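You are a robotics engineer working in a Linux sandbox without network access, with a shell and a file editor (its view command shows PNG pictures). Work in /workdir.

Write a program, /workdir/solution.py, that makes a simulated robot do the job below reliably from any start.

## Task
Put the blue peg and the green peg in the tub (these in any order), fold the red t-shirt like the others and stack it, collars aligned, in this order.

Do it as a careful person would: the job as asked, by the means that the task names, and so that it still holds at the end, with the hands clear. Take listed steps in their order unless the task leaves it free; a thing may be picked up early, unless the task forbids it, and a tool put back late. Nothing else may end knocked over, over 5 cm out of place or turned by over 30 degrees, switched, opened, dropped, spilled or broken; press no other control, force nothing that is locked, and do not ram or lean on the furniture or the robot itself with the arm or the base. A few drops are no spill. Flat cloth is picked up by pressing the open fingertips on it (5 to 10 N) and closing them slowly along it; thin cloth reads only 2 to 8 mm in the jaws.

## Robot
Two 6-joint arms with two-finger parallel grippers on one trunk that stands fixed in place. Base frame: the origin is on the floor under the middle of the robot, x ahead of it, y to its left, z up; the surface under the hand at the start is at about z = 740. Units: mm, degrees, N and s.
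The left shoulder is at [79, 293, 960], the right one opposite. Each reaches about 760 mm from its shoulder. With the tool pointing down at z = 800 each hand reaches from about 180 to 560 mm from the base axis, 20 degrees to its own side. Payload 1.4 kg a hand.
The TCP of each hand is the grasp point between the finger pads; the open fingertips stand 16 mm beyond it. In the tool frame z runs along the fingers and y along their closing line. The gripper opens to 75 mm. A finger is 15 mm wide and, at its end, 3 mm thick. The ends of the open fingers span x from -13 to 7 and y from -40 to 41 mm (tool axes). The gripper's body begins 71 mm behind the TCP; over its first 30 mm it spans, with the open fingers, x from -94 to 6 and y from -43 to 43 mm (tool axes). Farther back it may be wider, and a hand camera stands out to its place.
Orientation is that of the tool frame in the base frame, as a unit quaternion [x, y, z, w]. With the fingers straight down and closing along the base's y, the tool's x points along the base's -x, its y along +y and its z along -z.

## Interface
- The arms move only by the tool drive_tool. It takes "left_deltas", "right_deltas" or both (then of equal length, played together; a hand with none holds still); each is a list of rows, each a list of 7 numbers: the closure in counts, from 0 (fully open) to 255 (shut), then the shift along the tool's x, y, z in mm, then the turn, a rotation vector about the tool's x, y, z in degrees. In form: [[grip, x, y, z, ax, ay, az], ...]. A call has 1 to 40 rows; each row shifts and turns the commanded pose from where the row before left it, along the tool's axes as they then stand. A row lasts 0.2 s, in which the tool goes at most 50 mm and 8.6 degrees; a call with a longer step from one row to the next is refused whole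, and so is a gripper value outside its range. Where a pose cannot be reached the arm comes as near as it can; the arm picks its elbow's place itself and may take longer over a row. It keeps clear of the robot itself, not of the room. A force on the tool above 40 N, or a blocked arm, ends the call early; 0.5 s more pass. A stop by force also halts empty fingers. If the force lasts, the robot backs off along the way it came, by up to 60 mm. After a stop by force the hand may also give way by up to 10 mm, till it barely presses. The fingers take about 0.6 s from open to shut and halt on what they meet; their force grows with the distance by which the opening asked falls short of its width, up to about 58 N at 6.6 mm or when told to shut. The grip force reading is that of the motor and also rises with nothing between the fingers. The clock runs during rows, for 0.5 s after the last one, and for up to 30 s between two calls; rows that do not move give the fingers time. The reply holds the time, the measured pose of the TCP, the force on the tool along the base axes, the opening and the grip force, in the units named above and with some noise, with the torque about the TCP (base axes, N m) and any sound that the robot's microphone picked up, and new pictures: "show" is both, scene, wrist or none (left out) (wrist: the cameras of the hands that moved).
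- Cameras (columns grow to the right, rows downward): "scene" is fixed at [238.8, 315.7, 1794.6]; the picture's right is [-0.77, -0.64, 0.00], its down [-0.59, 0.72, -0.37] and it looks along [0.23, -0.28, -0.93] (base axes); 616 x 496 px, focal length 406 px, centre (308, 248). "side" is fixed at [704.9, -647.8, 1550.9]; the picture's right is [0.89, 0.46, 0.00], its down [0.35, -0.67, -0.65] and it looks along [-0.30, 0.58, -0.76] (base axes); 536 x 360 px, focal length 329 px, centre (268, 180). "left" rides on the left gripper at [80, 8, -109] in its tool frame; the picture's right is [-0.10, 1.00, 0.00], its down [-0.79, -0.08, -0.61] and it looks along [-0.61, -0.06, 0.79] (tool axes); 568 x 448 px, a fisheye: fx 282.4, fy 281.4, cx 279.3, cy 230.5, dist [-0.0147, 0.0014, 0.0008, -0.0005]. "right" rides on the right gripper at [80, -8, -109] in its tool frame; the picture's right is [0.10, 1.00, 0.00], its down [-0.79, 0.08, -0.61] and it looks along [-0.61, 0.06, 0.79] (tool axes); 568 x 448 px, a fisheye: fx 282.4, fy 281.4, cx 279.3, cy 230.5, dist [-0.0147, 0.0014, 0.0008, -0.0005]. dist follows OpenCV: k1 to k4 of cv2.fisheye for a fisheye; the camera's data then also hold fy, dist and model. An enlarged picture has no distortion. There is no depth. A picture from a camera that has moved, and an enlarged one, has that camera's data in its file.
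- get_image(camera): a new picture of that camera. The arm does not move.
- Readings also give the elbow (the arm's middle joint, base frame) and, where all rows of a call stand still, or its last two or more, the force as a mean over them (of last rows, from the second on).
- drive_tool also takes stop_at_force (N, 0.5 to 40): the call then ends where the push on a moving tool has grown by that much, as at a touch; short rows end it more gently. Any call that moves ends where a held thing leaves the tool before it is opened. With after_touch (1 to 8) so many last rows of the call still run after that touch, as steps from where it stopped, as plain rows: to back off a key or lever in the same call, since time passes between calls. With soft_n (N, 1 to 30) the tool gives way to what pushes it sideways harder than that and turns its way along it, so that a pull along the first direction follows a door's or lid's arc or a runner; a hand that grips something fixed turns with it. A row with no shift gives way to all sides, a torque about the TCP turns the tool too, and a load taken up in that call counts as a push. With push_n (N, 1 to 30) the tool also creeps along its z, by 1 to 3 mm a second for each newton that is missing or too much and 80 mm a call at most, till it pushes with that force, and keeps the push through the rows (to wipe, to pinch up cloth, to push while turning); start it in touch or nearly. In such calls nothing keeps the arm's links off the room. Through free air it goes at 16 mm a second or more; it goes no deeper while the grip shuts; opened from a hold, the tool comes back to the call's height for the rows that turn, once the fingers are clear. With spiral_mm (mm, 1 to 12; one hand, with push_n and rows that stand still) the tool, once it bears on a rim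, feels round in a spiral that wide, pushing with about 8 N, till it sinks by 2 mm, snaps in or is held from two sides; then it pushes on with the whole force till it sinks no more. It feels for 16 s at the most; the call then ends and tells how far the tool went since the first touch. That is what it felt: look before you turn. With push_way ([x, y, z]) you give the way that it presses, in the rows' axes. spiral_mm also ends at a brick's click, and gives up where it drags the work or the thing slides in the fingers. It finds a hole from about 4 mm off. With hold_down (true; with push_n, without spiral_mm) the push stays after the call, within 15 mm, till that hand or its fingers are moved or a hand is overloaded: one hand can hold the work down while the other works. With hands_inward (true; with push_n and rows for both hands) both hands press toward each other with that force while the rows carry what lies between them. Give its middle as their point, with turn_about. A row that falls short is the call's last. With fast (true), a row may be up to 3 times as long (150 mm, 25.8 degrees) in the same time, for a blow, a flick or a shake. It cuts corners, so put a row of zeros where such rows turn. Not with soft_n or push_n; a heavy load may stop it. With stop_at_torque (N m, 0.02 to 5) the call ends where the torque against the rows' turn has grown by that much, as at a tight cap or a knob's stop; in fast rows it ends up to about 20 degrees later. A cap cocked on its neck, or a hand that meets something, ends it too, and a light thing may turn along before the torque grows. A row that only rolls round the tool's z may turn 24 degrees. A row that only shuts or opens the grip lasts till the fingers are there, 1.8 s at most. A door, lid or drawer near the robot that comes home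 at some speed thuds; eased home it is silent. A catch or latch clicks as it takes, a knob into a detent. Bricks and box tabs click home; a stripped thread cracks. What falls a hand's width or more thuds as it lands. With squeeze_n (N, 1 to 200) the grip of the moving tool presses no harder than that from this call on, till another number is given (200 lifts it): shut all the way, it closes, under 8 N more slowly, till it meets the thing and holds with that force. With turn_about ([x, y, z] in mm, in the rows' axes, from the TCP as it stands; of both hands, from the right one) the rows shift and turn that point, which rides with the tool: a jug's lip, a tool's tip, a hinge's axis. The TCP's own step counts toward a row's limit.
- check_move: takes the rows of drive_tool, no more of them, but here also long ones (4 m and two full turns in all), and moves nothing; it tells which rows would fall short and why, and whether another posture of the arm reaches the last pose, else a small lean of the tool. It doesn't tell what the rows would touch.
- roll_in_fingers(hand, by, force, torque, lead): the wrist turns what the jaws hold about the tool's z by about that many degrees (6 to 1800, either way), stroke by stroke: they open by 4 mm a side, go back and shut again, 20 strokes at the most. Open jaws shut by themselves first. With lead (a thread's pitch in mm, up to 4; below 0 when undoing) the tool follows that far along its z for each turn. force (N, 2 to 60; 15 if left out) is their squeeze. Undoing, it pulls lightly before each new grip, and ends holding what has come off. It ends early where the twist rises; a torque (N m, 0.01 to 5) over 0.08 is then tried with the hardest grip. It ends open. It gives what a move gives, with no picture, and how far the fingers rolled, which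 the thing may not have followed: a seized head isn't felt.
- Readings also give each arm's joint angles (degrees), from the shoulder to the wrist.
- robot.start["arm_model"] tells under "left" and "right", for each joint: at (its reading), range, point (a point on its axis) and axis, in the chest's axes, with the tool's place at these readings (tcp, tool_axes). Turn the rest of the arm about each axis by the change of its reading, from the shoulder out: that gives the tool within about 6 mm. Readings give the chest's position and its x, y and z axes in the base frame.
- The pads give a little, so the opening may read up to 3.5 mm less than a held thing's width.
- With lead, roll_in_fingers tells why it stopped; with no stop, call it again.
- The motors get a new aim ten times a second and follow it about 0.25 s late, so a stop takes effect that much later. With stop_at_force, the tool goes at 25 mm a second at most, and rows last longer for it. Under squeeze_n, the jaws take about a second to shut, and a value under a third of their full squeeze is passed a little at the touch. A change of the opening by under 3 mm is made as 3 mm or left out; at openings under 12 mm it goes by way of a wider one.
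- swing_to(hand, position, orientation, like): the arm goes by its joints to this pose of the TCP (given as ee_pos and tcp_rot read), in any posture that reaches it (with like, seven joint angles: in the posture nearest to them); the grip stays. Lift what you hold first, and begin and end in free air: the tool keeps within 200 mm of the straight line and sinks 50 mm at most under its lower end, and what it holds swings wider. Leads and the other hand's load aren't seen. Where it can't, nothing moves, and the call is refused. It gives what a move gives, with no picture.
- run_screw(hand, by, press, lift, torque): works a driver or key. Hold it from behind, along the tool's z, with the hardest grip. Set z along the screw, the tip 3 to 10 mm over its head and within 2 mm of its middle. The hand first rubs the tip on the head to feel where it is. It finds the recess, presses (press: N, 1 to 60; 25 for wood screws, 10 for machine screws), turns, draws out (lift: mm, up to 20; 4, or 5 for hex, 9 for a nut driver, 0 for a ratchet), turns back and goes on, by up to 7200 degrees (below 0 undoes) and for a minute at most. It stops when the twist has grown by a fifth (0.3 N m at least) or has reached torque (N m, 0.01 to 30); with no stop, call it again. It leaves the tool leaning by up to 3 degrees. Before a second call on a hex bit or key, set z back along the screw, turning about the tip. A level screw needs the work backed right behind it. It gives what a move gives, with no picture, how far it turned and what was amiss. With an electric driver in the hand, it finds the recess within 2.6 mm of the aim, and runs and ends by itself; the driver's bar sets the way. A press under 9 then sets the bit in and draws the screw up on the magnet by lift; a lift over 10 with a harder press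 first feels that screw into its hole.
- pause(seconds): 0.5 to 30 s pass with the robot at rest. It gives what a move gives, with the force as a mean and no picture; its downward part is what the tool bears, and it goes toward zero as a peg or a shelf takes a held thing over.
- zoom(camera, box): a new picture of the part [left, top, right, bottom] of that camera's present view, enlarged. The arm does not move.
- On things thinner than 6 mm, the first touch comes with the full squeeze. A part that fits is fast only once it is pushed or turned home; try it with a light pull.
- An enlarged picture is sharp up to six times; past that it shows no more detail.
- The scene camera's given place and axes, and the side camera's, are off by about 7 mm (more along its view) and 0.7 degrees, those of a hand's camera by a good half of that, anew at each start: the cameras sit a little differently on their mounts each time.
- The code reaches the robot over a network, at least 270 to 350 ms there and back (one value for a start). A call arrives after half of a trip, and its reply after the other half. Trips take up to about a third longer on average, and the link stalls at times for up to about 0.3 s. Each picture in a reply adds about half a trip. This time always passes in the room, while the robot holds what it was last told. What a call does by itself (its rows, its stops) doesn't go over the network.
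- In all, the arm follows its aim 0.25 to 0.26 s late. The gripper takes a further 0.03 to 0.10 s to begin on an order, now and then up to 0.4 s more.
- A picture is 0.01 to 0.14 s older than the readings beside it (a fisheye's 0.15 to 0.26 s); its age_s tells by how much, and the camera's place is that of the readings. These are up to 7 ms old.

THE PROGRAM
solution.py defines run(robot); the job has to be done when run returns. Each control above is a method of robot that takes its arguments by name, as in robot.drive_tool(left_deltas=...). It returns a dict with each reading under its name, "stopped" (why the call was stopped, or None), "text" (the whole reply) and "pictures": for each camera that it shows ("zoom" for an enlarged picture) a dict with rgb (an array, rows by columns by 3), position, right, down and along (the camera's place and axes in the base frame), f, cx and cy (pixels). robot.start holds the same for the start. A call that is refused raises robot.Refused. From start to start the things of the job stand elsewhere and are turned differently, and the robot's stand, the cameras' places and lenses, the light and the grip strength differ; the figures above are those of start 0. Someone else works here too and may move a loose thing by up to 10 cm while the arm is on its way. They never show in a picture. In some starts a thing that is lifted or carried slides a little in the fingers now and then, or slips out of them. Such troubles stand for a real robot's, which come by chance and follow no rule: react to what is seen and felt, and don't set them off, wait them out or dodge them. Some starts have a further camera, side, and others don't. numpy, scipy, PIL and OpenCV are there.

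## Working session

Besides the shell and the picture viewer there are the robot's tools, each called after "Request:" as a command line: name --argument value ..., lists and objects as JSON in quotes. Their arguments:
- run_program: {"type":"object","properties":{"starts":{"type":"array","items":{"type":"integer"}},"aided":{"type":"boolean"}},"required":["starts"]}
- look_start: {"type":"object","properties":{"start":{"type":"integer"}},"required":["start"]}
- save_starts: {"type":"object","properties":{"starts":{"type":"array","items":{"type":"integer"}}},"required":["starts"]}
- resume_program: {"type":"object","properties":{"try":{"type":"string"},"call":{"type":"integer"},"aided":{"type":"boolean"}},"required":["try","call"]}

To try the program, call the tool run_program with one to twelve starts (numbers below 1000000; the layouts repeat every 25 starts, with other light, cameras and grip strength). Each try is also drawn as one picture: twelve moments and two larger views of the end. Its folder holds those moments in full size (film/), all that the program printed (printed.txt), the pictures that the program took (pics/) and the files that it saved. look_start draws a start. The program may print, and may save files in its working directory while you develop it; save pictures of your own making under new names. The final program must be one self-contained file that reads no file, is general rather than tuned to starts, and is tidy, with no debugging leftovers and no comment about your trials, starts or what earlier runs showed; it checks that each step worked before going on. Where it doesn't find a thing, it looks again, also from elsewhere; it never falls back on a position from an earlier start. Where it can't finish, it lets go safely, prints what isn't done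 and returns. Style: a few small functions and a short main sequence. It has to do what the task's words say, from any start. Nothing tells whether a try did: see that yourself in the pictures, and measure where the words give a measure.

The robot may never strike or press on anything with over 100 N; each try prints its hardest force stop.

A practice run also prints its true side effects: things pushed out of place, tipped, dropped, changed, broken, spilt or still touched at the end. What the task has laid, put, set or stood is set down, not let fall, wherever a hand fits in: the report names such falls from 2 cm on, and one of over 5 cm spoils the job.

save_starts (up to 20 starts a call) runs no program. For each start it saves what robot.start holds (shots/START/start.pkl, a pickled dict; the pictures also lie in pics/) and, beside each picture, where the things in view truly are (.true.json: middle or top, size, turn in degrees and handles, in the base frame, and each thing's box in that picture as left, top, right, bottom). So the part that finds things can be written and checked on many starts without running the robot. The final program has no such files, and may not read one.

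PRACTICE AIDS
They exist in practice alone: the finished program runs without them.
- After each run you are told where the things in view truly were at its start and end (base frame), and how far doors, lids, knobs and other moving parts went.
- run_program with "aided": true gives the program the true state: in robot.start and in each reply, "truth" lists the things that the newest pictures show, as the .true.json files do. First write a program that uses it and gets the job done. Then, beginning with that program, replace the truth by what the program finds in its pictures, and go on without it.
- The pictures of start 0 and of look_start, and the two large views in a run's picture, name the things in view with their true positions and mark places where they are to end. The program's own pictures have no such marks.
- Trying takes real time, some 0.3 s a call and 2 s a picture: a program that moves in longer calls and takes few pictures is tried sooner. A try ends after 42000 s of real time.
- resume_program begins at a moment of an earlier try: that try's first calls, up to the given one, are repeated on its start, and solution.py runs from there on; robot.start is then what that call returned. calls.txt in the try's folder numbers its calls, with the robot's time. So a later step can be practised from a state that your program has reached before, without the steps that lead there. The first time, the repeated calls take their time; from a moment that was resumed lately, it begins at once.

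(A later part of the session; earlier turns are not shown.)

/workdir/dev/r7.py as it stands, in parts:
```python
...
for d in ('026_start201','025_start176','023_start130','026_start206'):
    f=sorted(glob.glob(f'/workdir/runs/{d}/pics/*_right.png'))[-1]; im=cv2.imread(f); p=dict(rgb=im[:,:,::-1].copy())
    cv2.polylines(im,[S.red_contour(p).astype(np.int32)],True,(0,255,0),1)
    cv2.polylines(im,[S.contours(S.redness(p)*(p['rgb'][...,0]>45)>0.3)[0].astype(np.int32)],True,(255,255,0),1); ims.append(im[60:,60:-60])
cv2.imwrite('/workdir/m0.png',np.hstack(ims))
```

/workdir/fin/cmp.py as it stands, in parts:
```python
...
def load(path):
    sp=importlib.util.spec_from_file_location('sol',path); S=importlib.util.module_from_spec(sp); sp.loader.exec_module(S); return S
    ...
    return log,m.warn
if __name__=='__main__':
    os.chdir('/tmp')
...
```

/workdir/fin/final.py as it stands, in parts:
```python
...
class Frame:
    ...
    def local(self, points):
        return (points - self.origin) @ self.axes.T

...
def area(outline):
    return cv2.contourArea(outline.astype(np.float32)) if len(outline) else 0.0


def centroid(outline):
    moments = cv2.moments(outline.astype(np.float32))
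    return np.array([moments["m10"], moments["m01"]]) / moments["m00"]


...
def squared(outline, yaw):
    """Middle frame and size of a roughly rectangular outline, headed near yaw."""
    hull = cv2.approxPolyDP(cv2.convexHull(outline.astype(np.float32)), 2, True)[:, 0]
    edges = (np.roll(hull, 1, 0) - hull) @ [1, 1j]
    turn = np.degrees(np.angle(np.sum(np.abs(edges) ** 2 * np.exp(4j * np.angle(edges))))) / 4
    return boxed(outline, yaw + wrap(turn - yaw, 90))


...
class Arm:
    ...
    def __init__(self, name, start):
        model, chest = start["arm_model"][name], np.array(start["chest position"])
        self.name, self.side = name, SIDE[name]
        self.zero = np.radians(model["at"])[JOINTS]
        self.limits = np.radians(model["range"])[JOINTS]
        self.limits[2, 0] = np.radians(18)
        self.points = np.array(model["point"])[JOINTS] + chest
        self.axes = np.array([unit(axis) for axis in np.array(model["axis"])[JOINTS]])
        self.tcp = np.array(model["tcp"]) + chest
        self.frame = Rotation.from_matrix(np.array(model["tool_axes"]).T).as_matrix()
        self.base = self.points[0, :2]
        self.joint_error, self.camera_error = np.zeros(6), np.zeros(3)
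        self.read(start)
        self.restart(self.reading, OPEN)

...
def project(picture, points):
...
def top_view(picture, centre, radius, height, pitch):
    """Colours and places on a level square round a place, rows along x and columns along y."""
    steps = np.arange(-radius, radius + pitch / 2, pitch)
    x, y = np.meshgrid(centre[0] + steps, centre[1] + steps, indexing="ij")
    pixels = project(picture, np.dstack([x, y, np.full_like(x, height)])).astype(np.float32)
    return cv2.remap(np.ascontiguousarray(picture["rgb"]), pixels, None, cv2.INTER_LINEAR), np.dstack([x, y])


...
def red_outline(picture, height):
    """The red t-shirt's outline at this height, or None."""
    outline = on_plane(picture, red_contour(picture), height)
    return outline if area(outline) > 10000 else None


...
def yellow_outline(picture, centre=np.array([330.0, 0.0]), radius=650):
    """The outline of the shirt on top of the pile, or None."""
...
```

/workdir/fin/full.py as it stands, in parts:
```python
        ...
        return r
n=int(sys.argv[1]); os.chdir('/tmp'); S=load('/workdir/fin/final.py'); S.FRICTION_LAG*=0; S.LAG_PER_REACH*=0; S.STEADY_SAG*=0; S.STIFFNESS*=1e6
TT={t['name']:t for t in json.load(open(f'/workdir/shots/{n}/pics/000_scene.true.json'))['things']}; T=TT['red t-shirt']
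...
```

Request:
run_program --starts '[13,14,15,16,17,18,19,20,21,22,23,24]' --aided false

```text
start 13: the program ran to its end; ended at 408 s after 175 calls; force stops 0; side effects: none; picture: runs/028_start13/film.png
truly, at the start (base frame, mm): blue peg middle [484.0, 214.0, 747.0], turned 177.0 degrees; peg tub top [632.0, -313.0, 744.0], turned -68.0 degrees; green peg middle [415.0, 438.0, 747.0], turned 52.0 degrees; red t-shirt middle [422.0, 5.0, 742.0], its own corners (two of the hem, then the upper outer ends) [[644.0, 183.0, 742.0], [662.0, -149.0, 742.0], [320.0, -253.0, 743.0], [294.0, 251.0, 743.0]], the middle of its top edge [219.0, -6.0, 742.0], 100% lying open; folded yellow t-shirt middle [329.0, -399.0, 771.0], turned -76.0 degrees; folded blue t-shirt middle [342.0, -397.0, 750.0], turned -79.0 degrees; tub middle [632.0, -313.0, 765.0], turned -68.0 degrees
truly, at the end (base frame, mm): blue peg middle [644.0, -314.0, 751.0], turned 101.0 degrees; peg tub top [632.0, -313.0, 744.0], turned -68.0 degrees; green peg middle [638.0, -308.0, 766.0], turned -79.0 degrees; red t-shirt middle [323.0, -385.0, 793.0], its own corners (two of the hem, then the upper outer ends) [[389.0, -351.0, 785.0], [389.0, -407.0, 788.0], [383.0, -423.0, 794.0], [369.0, -299.0, 792.0]], the middle of its top edge [440.0, -361.0, 782.0], 30% lying open; white test lead middle [312.0, -664.0, 743.0]; red test lead middle [312.0, -766.0, 743.0]; folded yellow t-shirt middle [329.0, -399.0, 771.0], turned -76.0 degrees; folded blue t-shirt middle [342.0, -397.0, 750.0], turned -79.0 degrees; white test plug middle [430.0, -640.0, 746.0], turned -90.0 degrees; white test plug middle [430.0, -688.0, 746.0], turned -90.0 degrees; red test plug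 middle [430.0, -742.0, 746.0], turned -90.0 degrees; red test plug middle [430.0, -790.0, 746.0], turned -90.0 degrees
done: blue peg into the tub
done: green peg into the tub
done: fold the red t-shirt
overhang at the crease, right, collar and left edges (mm): [-2. -8.  4. 18.]
done: stack it neatly

start 14: the program ran to its end; ended at 440 s after 190 calls; force stops 0; side effects: none; picture: runs/028_start14/film.png
truly, at the start (base frame, mm): blue peg middle [447.0, 382.0, 747.0], turned -128.0 degrees; peg tub top [592.0, -258.0, 744.0], turned -72.0 degrees; green peg middle [313.0, 463.0, 747.0], turned -126.0 degrees; red t-shirt middle [410.0, 142.0, 742.0], its own corners (two of the hem, then the upper outer ends) [[607.0, 348.0, 742.0], [668.0, 20.0, 742.0], [343.0, -127.0, 743.0], [252.0, 369.0, 743.0]], the middle of its top edge [211.0, 105.0, 742.0], 100% lying open; folded yellow t-shirt middle [308.0, -305.0, 771.0], turned -106.0 degrees; folded blue t-shirt middle [315.0, -315.0, 750.0], turned -109.0 degrees
truly, at the end (base frame, mm): blue peg middle [605.0, -247.0, 751.0], turned 92.0 degrees; peg tub top [592.0, -258.0, 744.0], turned -72.0 degrees; green peg middle [603.0, -249.0, 766.0], turned 84.0 degrees; red t-shirt middle [298.0, -297.0, 793.0], its own corners (two of the hem, then the upper outer ends) [[366.0, -303.0, 795.0], [343.0, -300.0, 790.0], [352.0, -324.0, 789.0], [367.0, -246.0, 792.0]], the middle of its top edge [414.0, -324.0, 783.0], 31% lying open; white test lead middle [262.0, -564.0, 743.0]; red test lead middle [262.0, -666.0, 743.0]; white test plug middle [380.0, -588.0, 746.0], turned -90.0 degrees; white test plug middle [380.0, -540.0, 746.0], turned -90.0 degrees; red test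 plug middle [380.0, -642.0, 746.0], turned -90.0 degrees; red test plug middle [380.0, -690.0, 746.0], turned -90.0 degrees; brown test plug middle [381.0, -744.0, 746.0], turned -90.0 degrees; folded yellow t-shirt middle [308.0, -304.0, 771.0], turned -106.0 degrees; folded blue t-shirt middle [314.0, -315.0, 750.0], turned -109.0 degrees
done: blue peg into the tub
done: green peg into the tub
done: fold the red t-shirt
overhang at the crease, right, collar and left edges (mm): [ 0.  1.  2. 16.]
done: stack it neatly

start 15: the program ran to its end; ended at 428 s after 184 calls; force stops 0; side effects: none; picture: runs/028_start15/film.png
truly, at the start (base frame, mm): blue peg middle [489.0, 326.0, 747.0], turned 152.0 degrees; peg tub top [617.0, -341.0, 744.0], turned -93.0 degrees; green peg middle [564.0, 201.0, 747.0], turned -34.0 degrees; red t-shirt middle [475.0, -46.0, 742.0], its own corners (two of the hem, then the upper outer ends) [[705.0, 123.0, 742.0], [708.0, -210.0, 742.0], [363.0, -300.0, 743.0], [358.0, 205.0, 743.0]], the middle of its top edge [272.0, -48.0, 742.0], 100% lying open; black key stem middle [370.0, 745.0, 764.0], turned -90.0 degrees; brass contact rail middle [435.0, 727.0, 755.0], turned -90.0 degrees; black key stem middle [370.0, 780.0, 764.0], turned -90.0 degrees; black key stem middle [370.0, 815.0, 764.0], turned -90.0 degrees; black key stem middle [370.0, 850.0, 764.0], turned -90.0 degrees; folded yellow t-shirt middle [341.0, -475.0, 771.0], turned -103.0 degrees; folded blue t-shirt middle [349.0, -487.0, 750.0], turned -106.0 degrees; tub middle [617.0, -341.0, 765.0], turned -93.0 degrees
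truly, at the end (base frame, mm): blue peg middle [635.0, -328.0, 751.0], turned -102.0 degrees; peg tub top [617.0, -341.0, 744.0], turned -93.0 degrees; green peg middle [634.0, -344.0, 768.0], turned 87.0 degrees; red t-shirt middle [331.0, -463.0, 795.0], its own corners (two of the hem, then the upper outer ends) [[399.0, -439.0, 789.0], [370.0, -511.0, 787.0], [381.0, -521.0, 782.0], [398.0, -492.0, 798.0]], the middle of its top edge [444.0, -483.0, 783.0], 29% lying open; white test lead middle [312.0, -714.0, 743.0]; folded yellow t-shirt middle [341.0, -474.0, 771.0], turned -103.0 degrees; folded blue t-shirt middle [349.0, -486.0, 750.0], turned -106.0 degrees; red test lead middle [312.0, -816.0, 743.0]; white test plug middle [430.0, -690.0, 746.0], turned -90.0 degrees; brass contact rail middle [435.0, 727.0, 755.0], turned -90.0 degrees; white test plug middle [430.0, -738.0, 746.0], turned -90.0 degrees; red test plug middle [430.0, -792.0, 746.0], turned -90.0 degrees
done: blue peg into the tub
done: green peg into the tub
done: fold the red t-shirt
overhang at the crease, right, collar and left edges (mm): [ 1. -2. -1. 16.]
done: stack it neatly

start 16: the program ran to its end; ended at 414 s after 184 calls; force stops 0; side effects: none; picture: runs/028_start16/film.png
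truly, at the start (base frame, mm): blue peg middle [354.0, 276.0, 747.0], turned -125.0 degrees; peg tub top [645.0, -387.0, 744.0], turned -99.0 degrees; green peg middle [455.0, 241.0, 747.0], turned 87.0 degrees; red t-shirt middle [456.0, -66.0, 742.0], its own corners (two of the hem, then the upper outer ends) [[664.0, 129.0, 742.0], [707.0, -201.0, 742.0], [374.0, -331.0, 743.0], [310.0, 170.0, 743.0]], the middle of its top edge [255.0, -92.0, 742.0], 100% lying open; black key stem middle [370.0, 745.0, 764.0], turned -90.0 degrees; brass contact rail middle [435.0, 727.0, 755.0], turned -90.0 degrees; black key stem middle [370.0, 780.0, 764.0], turned -90.0 degrees; black key stem middle [370.0, 815.0, 764.0], turned -90.0 degrees; black key stem middle [370.0, 850.0, 764.0], turned -90.0 degrees; folded yellow t-shirt middle [337.0, -460.0, 771.0], turned -76.0 degrees; folded blue t-shirt middle [350.0, -459.0, 750.0], turned -79.0 degrees
truly, at the end (base frame, mm): blue peg middle [673.0, -404.0, 751.0], turned -96.0 degrees; peg tub top [645.0, -387.0, 744.0], turned -99.0 degrees; green peg middle [652.0, -395.0, 751.0], turned 82.0 degrees; red t-shirt middle [330.0, -468.0, 793.0], its own corners (two of the hem, then the upper outer ends) [[395.0, -427.0, 791.0], [389.0, -483.0, 790.0], [404.0, -476.0, 783.0], [405.0, -477.0, 799.0]], the middle of its top edge [444.0, -435.0, 783.0], 30% lying open; white test lead middle [312.0, -714.0, 743.0]; folded yellow t-shirt middle [336.0, -459.0, 771.0], turned -76.0 degrees; folded blue t-shirt middle [349.0, -457.0, 750.0], turned -79.0 degrees; black key stem middle [370.0, 745.0, 764.0], turned -90.0 degrees; black key stem middle [370.0, 780.0, 764.0], turned -90.0 degrees; red test lead middle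 [312.0, -816.0, 743.0]; black key stem middle [370.0, 815.0, 764.0], turned -90.0 degrees; brass contact rail middle [435.0, 727.0, 755.0], turned -90.0 degrees; white test plug middle [430.0, -690.0, 746.0], turned -90.0 degrees; white test plug middle [430.0, -738.0, 746.0], turned -90.0 degrees; red test plug middle [430.0, -792.0, 746.0], turned -90.0 degrees
done: blue peg into the tub
done: green peg into the tub
done: fold the red t-shirt
overhang at the crease, right, collar and left edges (mm): [ 4.  4.  4. 13.]
done: stack it neatly

start 17: the program ran to its end; ended at 419 s after 184 calls; force stops 0; side effects: none; picture: runs/028_start17/film.png
truly, at the start (base frame, mm): blue peg middle [372.0, 359.0, 747.0], turned 165.0 degrees; peg tub top [622.0, -328.0, 744.0], turned -78.0 degrees; green peg middle [510.0, 343.0, 747.0], turned -125.0 degrees; red t-shirt middle [472.0, 55.0, 742.0], its own corners (two of the hem, then the upper outer ends) [[694.0, 233.0, 742.0], [712.0, -99.0, 742.0], [370.0, -203.0, 743.0], [344.0, 301.0, 743.0]], the middle of its top edge [269.0, 44.0, 742.0], 100% lying open; black key stem middle [420.0, 845.0, 764.0], turned -90.0 degrees; brass contact rail middle [485.0, 827.0, 755.0], turned -90.0 degrees; black key stem middle [420.0, 880.0, 764.0], turned -90.0 degrees; folded yellow t-shirt middle [386.0, -397.0, 771.0], turned -92.0 degrees; folded blue t-shirt middle [396.0, -407.0, 750.0], turned -94.0 degrees; black key stem middle [420.0, 915.0, 764.0], turned -90.0 degrees; black key stem middle [420.0, 950.0, 764.0], turned -90.0 degrees
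truly, at the end (base frame, mm): blue peg middle [637.0, -323.0, 751.0], turned -81.0 degrees; peg tub top [622.0, -328.0, 744.0], turned -78.0 degrees; green peg middle [633.0, -319.0, 766.0], turned 88.0 degrees; red t-shirt middle [371.0, -393.0, 794.0], its own corners (two of the hem, then the upper outer ends) [[427.0, -379.0, 788.0], [434.0, -407.0, 791.0], [405.0, -353.0, 803.0], [441.0, -324.0, 786.0]], the middle of its top edge [492.0, -399.0, 783.0], 29% lying open; white test lead middle [362.0, -614.0, 743.0]; red test lead middle [362.0, -716.0, 743.0]; folded yellow t-shirt middle [385.0, -396.0, 771.0], turned -91.0 degrees; folded blue t-shirt middle [395.0, -406.0, 750.0], turned -94.0 degrees; white test plug middle [480.0, -590.0, 746.0], turned -90.0 degrees; white test plug middle [480.0, -638.0, 746.0], turned -90.0 degrees; red test plug middle [480.0, -692.0, 746.0], turned -90.0 degrees; red test plug middle [480.0, -740.0, 746.0], turned -90.0 degrees
done: blue peg into the tub
done: green peg into the tub
done: fold the red t-shirt
overhang at the crease, right, collar and left edges (mm): [ 5. -1.  3. 10.]
done: stack it neatly

start 18: the program ran to its end; ended at 467 s after 196 calls; force stops 0; side effects: none; picture: runs/028_start18/film.png
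truly, at the start (base frame, mm): blue peg middle [518.0, 447.0, 747.0], turned 166.0 degrees; peg tub top [710.0, -178.0, 744.0], turned -81.0 degrees; green peg middle [384.0, 469.0, 747.0], turned 164.0 degrees; red t-shirt middle [482.0, 82.0, 742.0], its own corners (two of the hem, then the upper outer ends) [[701.0, 265.0, 742.0], [725.0, -68.0, 742.0], [386.0, -179.0, 743.0], [349.0, 325.0, 743.0]], the middle of its top edge [280.0, 67.0, 742.0], 100% lying open; folded yellow t-shirt middle [355.0, -360.0, 771.0], turned -108.0 degrees; folded blue t-shirt middle [361.0, -369.0, 750.0], turned -110.0 degrees
truly, at the end (base frame, mm): blue peg middle [742.0, -187.0, 751.0], turned 87.0 degrees; peg tub top [709.0, -178.0, 744.0], turned -81.0 degrees; green peg middle [718.0, -183.0, 755.0], turned 87.0 degrees; red t-shirt middle [342.0, -350.0, 795.0], its own corners (two of the hem, then the upper outer ends) [[429.0, -351.0, 790.0], [390.0, -346.0, 791.0], [346.0, -345.0, 798.0], [413.0, -266.0, 788.0]], the middle of its top edge [444.0, -393.0, 783.0], 28% lying open; white test lead middle [312.0, -564.0, 743.0]; red test lead middle [312.0, -666.0, 743.0]; white test plug middle [430.0, -588.0, 746.0], turned -90.0 degrees; white test plug middle [430.0, -540.0, 746.0], turned -90.0 degrees; folded yellow t-shirt middle [351.0, -343.0, 771.0], turned -104.0 degrees; red test plug middle [430.0, -642.0, 746.0], turned -90.0 degrees; folded blue t-shirt middle [358.0, -355.0, 750.0], turned -107.0 degrees; red test plug middle [430.0, -690.0, 746.0], turned -90.0 degrees; brown test plug middle [431.0, -744.0, 746.0], turned -90.0 degrees
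done: blue peg into the tub
trouble: the peg is not in the jaws
done: green peg into the tub
done: fold the red t-shirt
overhang at the crease, right, collar and left edges (mm): [-10. -14.   2.  19.]
done: stack it neatly

start 19: the program ran to its end; ended at 435 s after 184 calls; force stops 0; side effects: none; picture: runs/028_start19/film.png
truly, at the start (base frame, mm): blue peg middle [393.0, 198.0, 747.0], turned 171.0 degrees; peg tub top [591.0, -418.0, 744.0], turned -65.0 degrees; green peg middle [504.0, 320.0, 747.0], turned -8.0 degrees; red t-shirt middle [406.0, -68.0, 742.0], its own corners (two of the hem, then the upper outer ends) [[612.0, 130.0, 742.0], [659.0, -200.0, 742.0], [328.0, -334.0, 743.0], [257.0, 166.0, 743.0]], the middle of its top edge [205.0, -96.0, 742.0], 100% lying open; brass contact rail middle [385.0, 727.0, 755.0], turned -90.0 degrees; black key stem middle [320.0, 745.0, 764.0], turned -90.0 degrees; black key stem middle [320.0, 780.0, 764.0], turned -90.0 degrees; folded yellow t-shirt middle [299.0, -457.0, 771.0], turned -73.0 degrees; black key stem middle [320.0, 815.0, 764.0], turned -90.0 degrees; folded blue t-shirt middle [312.0, -457.0, 750.0], turned -76.0 degrees; black key stem middle [320.0, 850.0, 764.0], turned -90.0 degrees; tub middle [591.0, -418.0, 765.0], turned -65.0 degrees
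truly, at the end (base frame, mm): blue peg middle [605.0, -409.0, 751.0], turned 100.0 degrees; peg tub top [591.0, -418.0, 744.0], turned -65.0 degrees; green peg middle [600.0, -415.0, 766.0], turned 82.0 degrees; red t-shirt middle [304.0, -464.0, 793.0], its own corners (two of the hem, then the upper outer ends) [[364.0, -390.0, 791.0], [366.0, -471.0, 787.0], [387.0, -525.0, 799.0], [333.0, -376.0, 791.0]], the middle of its top edge [415.0, -429.0, 772.0], 30% lying open; white test lead middle [262.0, -714.0, 743.0]; folded yellow t-shirt middle [299.0, -457.0, 771.0], turned -73.0 degrees; folded blue t-shirt middle [312.0, -457.0, 750.0], turned -76.0 degrees; black key stem middle [320.0, 745.0, 764.0], turned -90.0 degrees; black key stem middle [320.0, 780.0, 764.0], turned -90.0 degrees; red test lead middle [262.0, -816.0, 743.0]; white test plug middle [380.0, -690.0, 746.0], turned -90.0 degrees; brass contact rail middle [385.0, 727.0, 755.0], turned -90.0 degrees; white test plug middle [380.0, -738.0, 746.0], turned -90.0 degrees
done: blue peg into the tub
done: green peg into the tub
done: fold the red t-shirt
overhang at the crease, right, collar and left edges (mm): [-13.   5.   7.   7.]
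done: stack it neatly

start 20: the program ran to its end; ended at 453 s after 202 calls; force stops 0; side effects: none; picture: runs/028_start20/film.png
truly, at the start (base frame, mm): blue peg middle [350.0, 427.0, 747.0], turned 121.0 degrees; peg tub top [555.0, -299.0, 744.0], turned -53.0 degrees; green peg middle [516.0, 455.0, 747.0], turned -161.0 degrees; red t-shirt middle [396.0, 93.0, 742.0], its own corners (two of the hem, then the upper outer ends) [[596.0, 296.0, 742.0], [652.0, -32.0, 742.0], [326.0, -175.0, 743.0], [240.0, 322.0, 743.0]], the middle of its top edge [196.0, 58.0, 742.0], 100% lying open; folded yellow t-shirt middle [280.0, -342.0, 771.0], turned -93.0 degrees; folded blue t-shirt middle [290.0, -353.0, 750.0], turned -95.0 degrees; tub middle [555.0, -299.0, 765.0], turned -53.0 degrees
truly, at the end (base frame, mm): blue peg middle [545.0, -293.0, 751.0], turned -42.0 degrees; peg tub top [553.0, -298.0, 744.0], turned -52.0 degrees; green peg middle [560.0, -300.0, 766.0], turned 125.0 degrees; red t-shirt middle [279.0, -346.0, 794.0], its own corners (two of the hem, then the upper outer ends) [[339.0, -334.0, 792.0], [341.0, -357.0, 792.0], [297.0, -347.0, 803.0], [291.0, -342.0, 801.0]], the middle of its top edge [394.0, -358.0, 778.0], 28% lying open; white test lead middle [262.0, -564.0, 743.0]; red test lead middle [262.0, -666.0, 743.0]; white test plug middle [380.0, -588.0, 746.0], turned -90.0 degrees; white test plug middle [380.0, -540.0, 746.0], turned -90.0 degrees; red test plug middle [380.0, -642.0, 746.0], turned -90.0 degrees; folded yellow t-shirt middle [274.0, -341.0, 771.0], turned -92.0 degrees; red test plug middle [380.0, -690.0, 746.0], turned -90.0 degrees; folded blue t-shirt middle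 [288.0, -352.0, 750.0], turned -95.0 degrees; brown test plug middle [381.0, -744.0, 746.0], turned -90.0 degrees
done: blue peg into the tub
done: green peg into the tub
done: fold the red t-shirt
overhang at the crease, right, collar and left edges (mm): [-8. -3.  3.  1.]
done: stack it neatly

start 21: the program ran to its end; ended at 414 s after 176 calls; force stops 0; side effects: none; picture: runs/028_start21/film.png
truly, at the start (base frame, mm): blue peg middle [402.0, 519.0, 747.0], turned 45.0 degrees; peg tub top [629.0, -254.0, 744.0], turned -98.0 degrees; green peg middle [505.0, 484.0, 747.0], turned 111.0 degrees; red t-shirt middle [407.0, 136.0, 742.0], its own corners (two of the hem, then the upper outer ends) [[631.0, 313.0, 742.0], [646.0, -20.0, 742.0], [304.0, -122.0, 743.0], [281.0, 383.0, 743.0]], the middle of its top edge [204.0, 127.0, 742.0], 100% lying open; folded yellow t-shirt middle [354.0, -241.0, 771.0], turned -94.0 degrees; folded blue t-shirt middle [364.0, -253.0, 750.0], turned -97.0 degrees
truly, at the end (base frame, mm): blue peg middle [647.0, -251.0, 751.0], turned 90.0 degrees; peg tub top [629.0, -254.0, 744.0], turned -98.0 degrees; green peg middle [648.0, -262.0, 766.0], turned 90.0 degrees; red t-shirt middle [343.0, -233.0, 794.0], its own corners (two of the hem, then the upper outer ends) [[405.0, -216.0, 793.0], [402.0, -250.0, 791.0], [419.0, -217.0, 789.0], [397.0, -142.0, 778.0]], the middle of its top edge [458.0, -237.0, 783.0], 30% lying open; red test lead middle [312.0, -616.0, 743.0]; white test lead middle [312.0, -514.0, 743.0]; red test plug middle [430.0, -592.0, 746.0], turned -90.0 degrees; white test plug middle [430.0, -538.0, 746.0], turned -90.0 degrees; red test plug middle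 [430.0, -640.0, 746.0], turned -90.0 degrees; white test plug middle [430.0, -490.0, 746.0], turned -90.0 degrees; brown test plug middle [431.0, -694.0, 746.0], turned -90.0 degrees
done: blue peg into the tub
done: green peg into the tub
done: fold the red t-shirt
overhang at the crease, right, collar and left edges (mm): [ 2.  8. -2. 15.]
done: stack it neatly

start 22: the program ran to its end; ended at 439 s after 186 calls; force stops 0; side effects: none; picture: runs/028_start22/film.png
truly, at the start (base frame, mm): blue peg middle [430.0, 264.0, 747.0], turned -144.0 degrees; peg tub top [608.0, -431.0, 744.0], turned -124.0 degrees; green peg middle [561.0, 326.0, 747.0], turned 49.0 degrees; red t-shirt middle [471.0, 24.0, 742.0], its own corners (two of the hem, then the upper outer ends) [[676.0, 222.0, 742.0], [724.0, -108.0, 742.0], [393.0, -242.0, 743.0], [321.0, 257.0, 743.0]], the middle of its top edge [270.0, -5.0, 742.0], 100% lying open; black key stem middle [370.0, 795.0, 764.0], turned -90.0 degrees; brass contact rail middle [435.0, 777.0, 755.0], turned -90.0 degrees; black key stem middle [370.0, 830.0, 764.0], turned -90.0 degrees; black key stem middle [370.0, 865.0, 764.0], turned -90.0 degrees; folded yellow t-shirt middle [369.0, -374.0, 771.0], turned -94.0 degrees; folded blue t-shirt middle [378.0, -386.0, 750.0], turned -96.0 degrees; black key stem middle [370.0, 900.0, 764.0], turned -90.0 degrees
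truly, at the end (base frame, mm): blue peg middle [632.0, -444.0, 751.0], turned -109.0 degrees; peg tub top [608.0, -431.0, 744.0], turned -124.0 degrees; green peg middle [608.0, -434.0, 753.0], turned 69.0 degrees; red t-shirt middle [360.0, -375.0, 794.0], its own corners (two of the hem, then the upper outer ends) [[448.0, -349.0, 787.0], [430.0, -424.0, 788.0], [413.0, -411.0, 789.0], [411.0, -299.0, 791.0]], the middle of its top edge [471.0, -389.0, 783.0], 30% lying open; white test lead middle [312.0, -664.0, 743.0]; red test lead middle [312.0, -766.0, 743.0]; folded yellow t-shirt middle [368.0, -374.0, 771.0], turned -93.0 degrees; white test plug middle [430.0, -640.0, 746.0], turned -90.0 degrees; folded blue t-shirt middle [378.0, -386.0, 750.0], turned -96.0 degrees; white test plug middle [430.0, -688.0, 746.0], turned -90.0 degrees; brass contact rail middle [435.0, 777.0, 755.0], turned -90.0 degrees; red test plug middle [430.0, -742.0, 746.0], turned -90.0 degrees
done: blue peg into the tub
done: green peg into the tub
done: fold the red t-shirt
overhang at the crease, right, collar and left edges (mm): [-5.  6.  2. 32.]
trouble: the red t-shirt does not lie square on the pile
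not done: stack it neatly

start 23: the program ran to its end; ended at 434 s after 184 calls; force stops 0; side effects: none; picture: runs/028_start23/film.png
truly, at the start (base frame, mm): blue peg middle [280.0, 345.0, 747.0], turned 109.0 degrees; peg tub top [630.0, -328.0, 744.0], turned -129.0 degrees; green peg middle [563.0, 330.0, 747.0], turned -130.0 degrees; red t-shirt middle [455.0, -7.0, 742.0], its own corners (two of the hem, then the upper outer ends) [[658.0, 193.0, 742.0], [709.0, -136.0, 742.0], [380.0, -274.0, 743.0], [303.0, 225.0, 743.0]], the middle of its top edge [255.0, -38.0, 742.0], 100% lying open; folded yellow t-shirt middle [332.0, -420.0, 771.0], turned -101.0 degrees; folded blue t-shirt middle [340.0, -434.0, 750.0], turned -103.0 degrees; black key stem middle [370.0, 795.0, 764.0], turned -90.0 degrees; brass contact rail middle [435.0, 777.0, 755.0], turned -90.0 degrees; black key stem middle [370.0, 830.0, 764.0], turned -90.0 degrees; tub middle [630.0, -328.0, 765.0], turned -129.0 degrees
truly, at the end (base frame, mm): blue peg middle [637.0, -333.0, 751.0], turned 69.0 degrees; peg tub top [631.0, -328.0, 744.0], turned -129.0 degrees; green peg middle [664.0, -337.0, 751.0], turned -123.0 degrees; red t-shirt middle [323.0, -423.0, 795.0], its own corners (two of the hem, then the upper outer ends) [[391.0, -420.0, 787.0], [377.0, -437.0, 791.0], [401.0, -411.0, 786.0], [362.0, -329.0, 781.0]], the middle of its top edge [438.0, -431.0, 783.0], 30% lying open; white test lead middle [312.0, -664.0, 743.0]; folded yellow t-shirt middle [332.0, -419.0, 771.0], turned -101.0 degrees; red test lead middle [312.0, -766.0, 743.0]; folded blue t-shirt middle [340.0, -433.0, 750.0], turned -103.0 degrees; black key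 stem middle [370.0, 795.0, 764.0], turned -90.0 degrees; white test plug middle [430.0, -640.0, 746.0], turned -90.0 degrees; black key stem middle [370.0, 830.0, 764.0], turned -90.0 degrees; white test plug middle [430.0, -688.0, 746.0], turned -90.0 degrees; red test plug middle [430.0, -742.0, 746.0], turned -90.0 degrees; black key stem middle [370.0, 865.0, 764.0], turned -90.0 degrees; brass contact rail middle [435.0, 777.0, 755.0], turned -90.0 degrees; red test plug middle [430.0, -790.0, 746.0], turned -90.0 degrees
done: blue peg into the tub
done: green peg into the tub
done: fold the red t-shirt
overhang at the crease, right, collar and left edges (mm): [ 6.  7. -5. 16.]
done: stack it neatly

start 24: the program ran to its end; ended at 418 s after 184 calls; force stops 0; side effects: none; picture: runs/028_start24/film.png
truly, at the start (base frame, mm): blue peg middle [250.0, 436.0, 747.0], turned 176.0 degrees; peg tub top [609.0, -269.0, 744.0], turned -85.0 degrees; green peg middle [409.0, 460.0, 747.0], turned -31.0 degrees; red t-shirt middle [420.0, 102.0, 742.0], its own corners (two of the hem, then the upper outer ends) [[653.0, 266.0, 742.0], [650.0, -67.0, 742.0], [302.0, -149.0, 743.0], [308.0, 356.0, 743.0]], the middle of its top edge [217.0, 104.0, 742.0], 100% lying open; folded yellow t-shirt middle [287.0, -355.0, 771.0], turned -99.0 degrees; folded blue t-shirt middle [296.0, -370.0, 750.0], turned -101.0 degrees
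truly, at the end (base frame, mm): blue peg middle [630.0, -264.0, 751.0], turned -97.0 degrees; peg tub top [609.0, -269.0, 744.0], turned -85.0 degrees; green peg middle [609.0, -270.0, 753.0], turned 82.0 degrees; red t-shirt middle [270.0, -353.0, 794.0], its own corners (two of the hem, then the upper outer ends) [[344.0, -357.0, 790.0], [331.0, -359.0, 790.0], [341.0, -342.0, 793.0], [295.0, -265.0, 782.0]], the middle of its top edge [379.0, -369.0, 783.0], 28% lying open; white test lead middle [262.0, -564.0, 743.0]; red test lead middle [262.0, -666.0, 743.0]; white test plug middle [380.0, -588.0, 746.0], turned -90.0 degrees; folded yellow t-shirt middle [287.0, -355.0, 771.0], turned -99.0 degrees; white test plug middle [380.0, -540.0, 746.0], turned -90.0 degrees; red test plug middle [380.0, -642.0, 746.0], turned -90.0 degrees; folded blue t-shirt middle [296.0, -370.0, 750.0], turned -101.0 degrees; red test plug middle [380.0, -690.0, 746.0], turned -90.0 degrees; brown test plug middle [381.0, -744.0, 746.0], turned -90.0 degrees
done: blue peg into the tub
done: green peg into the tub
done: fold the red t-shirt
overhang at the crease, right, collar and left edges (mm): [  5.  -0. -11.  14.]
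done: stack it neatly
```

```bash
cd /workdir/fin; cat > finals.py <<'EOF'
import sys,glob,json,importlib.util,numpy as np,cv2
sp=importlib.util.spec_from_file_location('S','/workdir/fin/final.py'); S=importlib.util.module_from_spec(sp); sp.loader.exec_module(S)
def pic(f):
    p=json.load(open(f[:-4]+'.json')); p={k:(np.array(v) if isinstance(v,list) else v) for k,v in p.items()}; p['rgb']=cv2.imread(f)[:,:,::-1].copy(); return p
def ortho(p,c,z,rad=165,s=0.85):
    rgb,_=S.top_view(p,c,rad,z,s); return np.ascontiguousarray(rgb[::-1,::-1,::-1])
if __name__=='__main__':
    ims=[]
    for d in sorted(glob.glob(f'/workdir/runs/{sys.argv[1]}_start*'),key=lambda d:int(d.split('start')[-1])):
        p=pic(sorted(glob.glob(d+'/pics/*_right.png'))[-1]); o=S.red_outline(p,800)
        im=ortho(p,S.centroid(o) if o is not None else p['position'][:2],795); cv2.putText(im,d.split('start')[-1],(5,22),0,.8,(255,255,255),2); ims.append(im)
    while len(ims)%4: ims.append(ims[0]*0)
    cv2.imwrite('/workdir/m0.png',np.vstack([np.hstack(ims[i:i+4]) for i in range(0,len(ims),4)]))
EOF
python3 finals.py 028
```

```text
(no output)
```

View /workdir/m0.png

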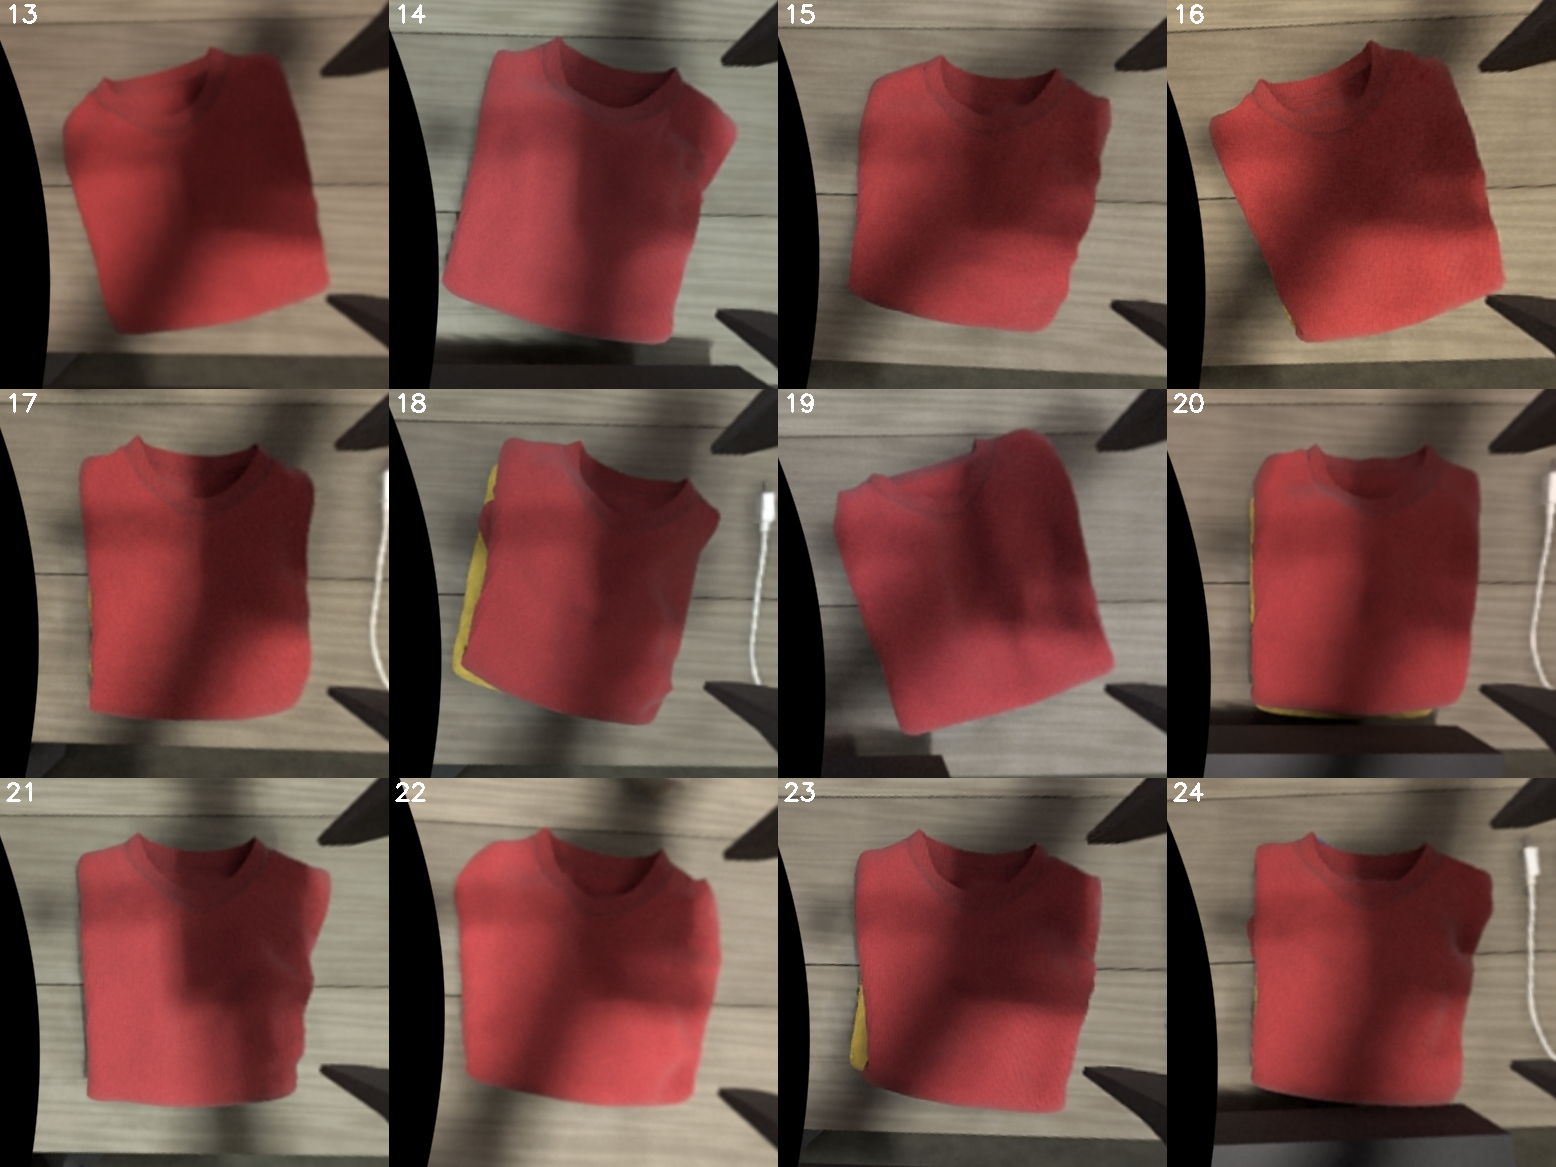

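```bash
cd /workdir/fin; cat > measure.py <<'EOF'
import sys,glob,numpy as np,cv2
from finals import S,pic
np.set_printoptions(precision=0,suppress=True,linewidth=200)
def both(d):
    fs=sorted(glob.glob(d+'/pics/*_right.png')); p=pic(fs[-1])
    qs=[q for q in map(pic,fs[-6:-1]) if np.linalg.norm(q['position']-p['position'])<30]
    for q in qs[::-1]:
        y=S.yellow_outline(q,p['position'][:2]+[0,-60],260)
        if y is not None and S.area(y)>30000: return p,q,y
if __name__=='__main__':
    ims=[]
    for d in sorted(glob.glob(f'/workdir/runs/{sys.argv[1]}_start*'),key=lambda d:int(d.split('start')[-1])):
        n=d.split('start')[-1]
        try: p,q,y=both(d)
        except Exception: print(n,'no view'); continue
        f,size=max((S.squared(y,a) for a in (0,90)),key=lambda b:b[1][0]); r=f.local(S.red_outline(p,793)); Y=f.local(y)
        over=np.r_[Y.min(0)-r.min(0),r.max(0)-Y.max(0)]
        side=lambda s:np.array([np.max(s*r[abs(r[:,0]-u)<5,1],initial=0) for u in (-90,-50,-10,30,60,80)])
        print(n,'pile',size,'red',np.ptp(r,axis=0),'over rear/right/front/left',over,'yaw %.0f'%S.squared(r,0)[0].yaw,'L',side(1),'R',side(-1))
        k=np.arange(165,-165,-.85); X=f.origin+np.dstack(np.meshgrid(k,k,indexing='ij'))@f.axes
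        im=cv2.remap(p['rgb'],S.project(p,np.dstack([X,np.full(X.shape[:2],793)])).astype(np.float32),None,1)[:,:,::-1].copy()
        im=np.clip(im*(190/np.percentile(im[100:290,100:290,2],90)),0,255).astype(np.uint8)
        cv2.polylines(im,[((165-Y[:,::-1])/.85).astype(np.int32)],True,(0,255,255),1); cv2.putText(im,n,(5,22),0,.8,(255,255,255),2); ims.append(im)
    while len(ims)%4: ims.append(ims[0]*0)
    cv2.imwrite('/workdir/m0.png',np.vstack([np.hstack(ims[i:i+4]) for i in range(0,len(ims),4)]))
EOF
python3 measure.py 027; python3 measure.py 028
```

```text
225 pile [223. 187.] red [239. 200.] over rear/right/front/left [12. 16.  4. -2.] yaw 2 L [80. 79. 82. 86. 86. 89.] R [104. 109. 108.  98. 101. 100.]
226 pile [223. 184.] red [232. 211.] over rear/right/front/left [ 0. 23.  9.  5.] yaw 0 L [91. 91. 91. 93. 95. 97.] R [ 97. 103. 109. 115. 114. 113.]
227 pile [218. 180.] red [237. 209.] over rear/right/front/left [ 3. 20. 15. 10.] yaw 1 L [89. 89. 91. 96. 96. 98.] R [106. 106. 107. 107. 109. 107.]
228 pile [213. 175.] red [220. 201.] over rear/right/front/left [-4. 21. 11.  5.] yaw -1 L [92. 89. 89. 91. 93. 92.] R [100. 104. 107. 106. 108. 106.]
229 pile [225. 189.] red [237. 208.] over rear/right/front/left [ 7. 18.  6.  1.] yaw 2 L [78. 84. 95. 93. 91. 93.] R [109. 107. 112. 108. 109. 111.]
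230 pile [216. 176.] red [221. 198.] over rear/right/front/left [ 6. 16. -1.  5.] yaw -0 L [89. 90. 89. 89. 92. 93.] R [104. 100.  99.  96. 103. 103.]
231 pile [215. 177.] red [227. 209.] over rear/right/front/left [ 8.  9.  5. 23.] yaw 8 L [ 77.  81.  93. 106. 112. 109.] R [97. 97. 93. 86. 82. 77.]
232 pile [219. 179.] red [234. 204.] over rear/right/front/left [ 5. 18.  9.  6.] yaw -2 L [95. 93. 91. 91. 93. 94.] R [ 98.  99. 105. 108. 107. 104.]
233 pile [216. 177.] red [238. 234.] over rear/right/front/left [ 2. 23. 20. 33.] yaw -11 L [ 87. 120. 110. 103. 103. 102.] R [ 78.  85.  97. 111. 107.  98.]
234 pile [218. 177.] red [231. 218.] over rear/right/front/left [12. 21.  1. 20.] yaw -0 L [ 93.  92.  94. 100. 108. 108.] R [ 88. 100. 106. 109. 106.  97.]
235 pile [215. 178.] red [224. 193.] over rear/right/front/left [-0. 13.  9.  2.] yaw 2 L [77. 79. 82. 88. 90. 91.] R [ 97. 101. 101.  94.  97.  96.]
236 pile [212. 175.] red [231. 192.] over rear/right/front/left [ 3. 20. 15. -3.] yaw -0 L [79. 81. 76. 72. 76. 81.] R [106. 107. 104. 102. 100.  94.]
13 pile [215. 177.] red [229. 200.] over rear/right/front/left [-0.  0. 14. 22.] yaw -2 L [107. 110. 109. 110. 111. 108.] R [79. 82. 87. 89. 88. 88.]
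14 pile [225. 184.] red [241. 215.] over rear/right/front/left [ 8. 13.  7. 18.] yaw 0 L [100. 102. 103. 108. 109. 110.] R [ 99.  95.  95.  93. 103. 105.]
15 pile [218. 182.] red [231. 209.] over rear/right/front/left [ 4. -1.  9. 28.] yaw 6 L [ 99. 104. 111. 119. 118. 114.] R [79. 83. 88. 88. 84. 86.]
16 pile [217. 182.] red [240. 213.] over rear/right/front/left [ 8. 18. 14. 13.] yaw 4 L [ 83.  89.  93.  99. 103. 104.] R [101. 103. 109. 109. 106. 105.]
17 pile [218. 182.] red [239. 199.] over rear/right/front/left [ 9.  8. 12.  9.] yaw 2 L [ 86.  87.  90.  94.  99. 100.] R [94. 98. 94. 93. 97. 98.]
18 pile [220. 181.] red [224. 197.] over rear/right/front/left [ 6.  2. -1. 15.] yaw 3 L [ 83.  86.  89. 105. 102. 104.] R [87. 88. 86. 83. 85. 88.]
19 pile [220. 181.] red [226. 205.] over rear/right/front/left [-6. 23. 12.  1.] yaw -1 L [90. 89. 91. 91. 92. 91.] R [100. 100. 105. 110. 113. 113.]
20 pile [221. 182.] red [231. 192.] over rear/right/front/left [-3. 11. 12. -1.] yaw 0 L [87. 89. 87. 90. 89. 90.] R [ 91.  98. 100. 102. 100. 100.]
21 pile [216. 178.] red [229. 213.] over rear/right/front/left [ 8. 15.  6. 20.] yaw 1 L [ 91.  95. 100. 104. 106. 109.] R [ 85.  90.  94.  95. 103. 104.]
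22 pile [220. 178.] red [231. 229.] over rear/right/front/left [-0. 27. 11. 24.] yaw -1 L [ 93.  99. 102. 107. 113. 111.] R [100. 105. 112. 115. 110. 104.]
23 pile [216. 180.] red [230. 215.] over rear/right/front/left [ 3. 18. 11. 17.] yaw 5 L [ 71.  78.  91. 102. 106. 107.] R [101. 102. 106. 106. 103. 101.]
24 pile [219. 180.] red [226. 205.] over rear/right/front/left [ 9. 18. -1.  8.] yaw -1 L [83. 86. 88. 97. 94. 96.] R [ 94.  91.  95.  99. 108. 105.]
```

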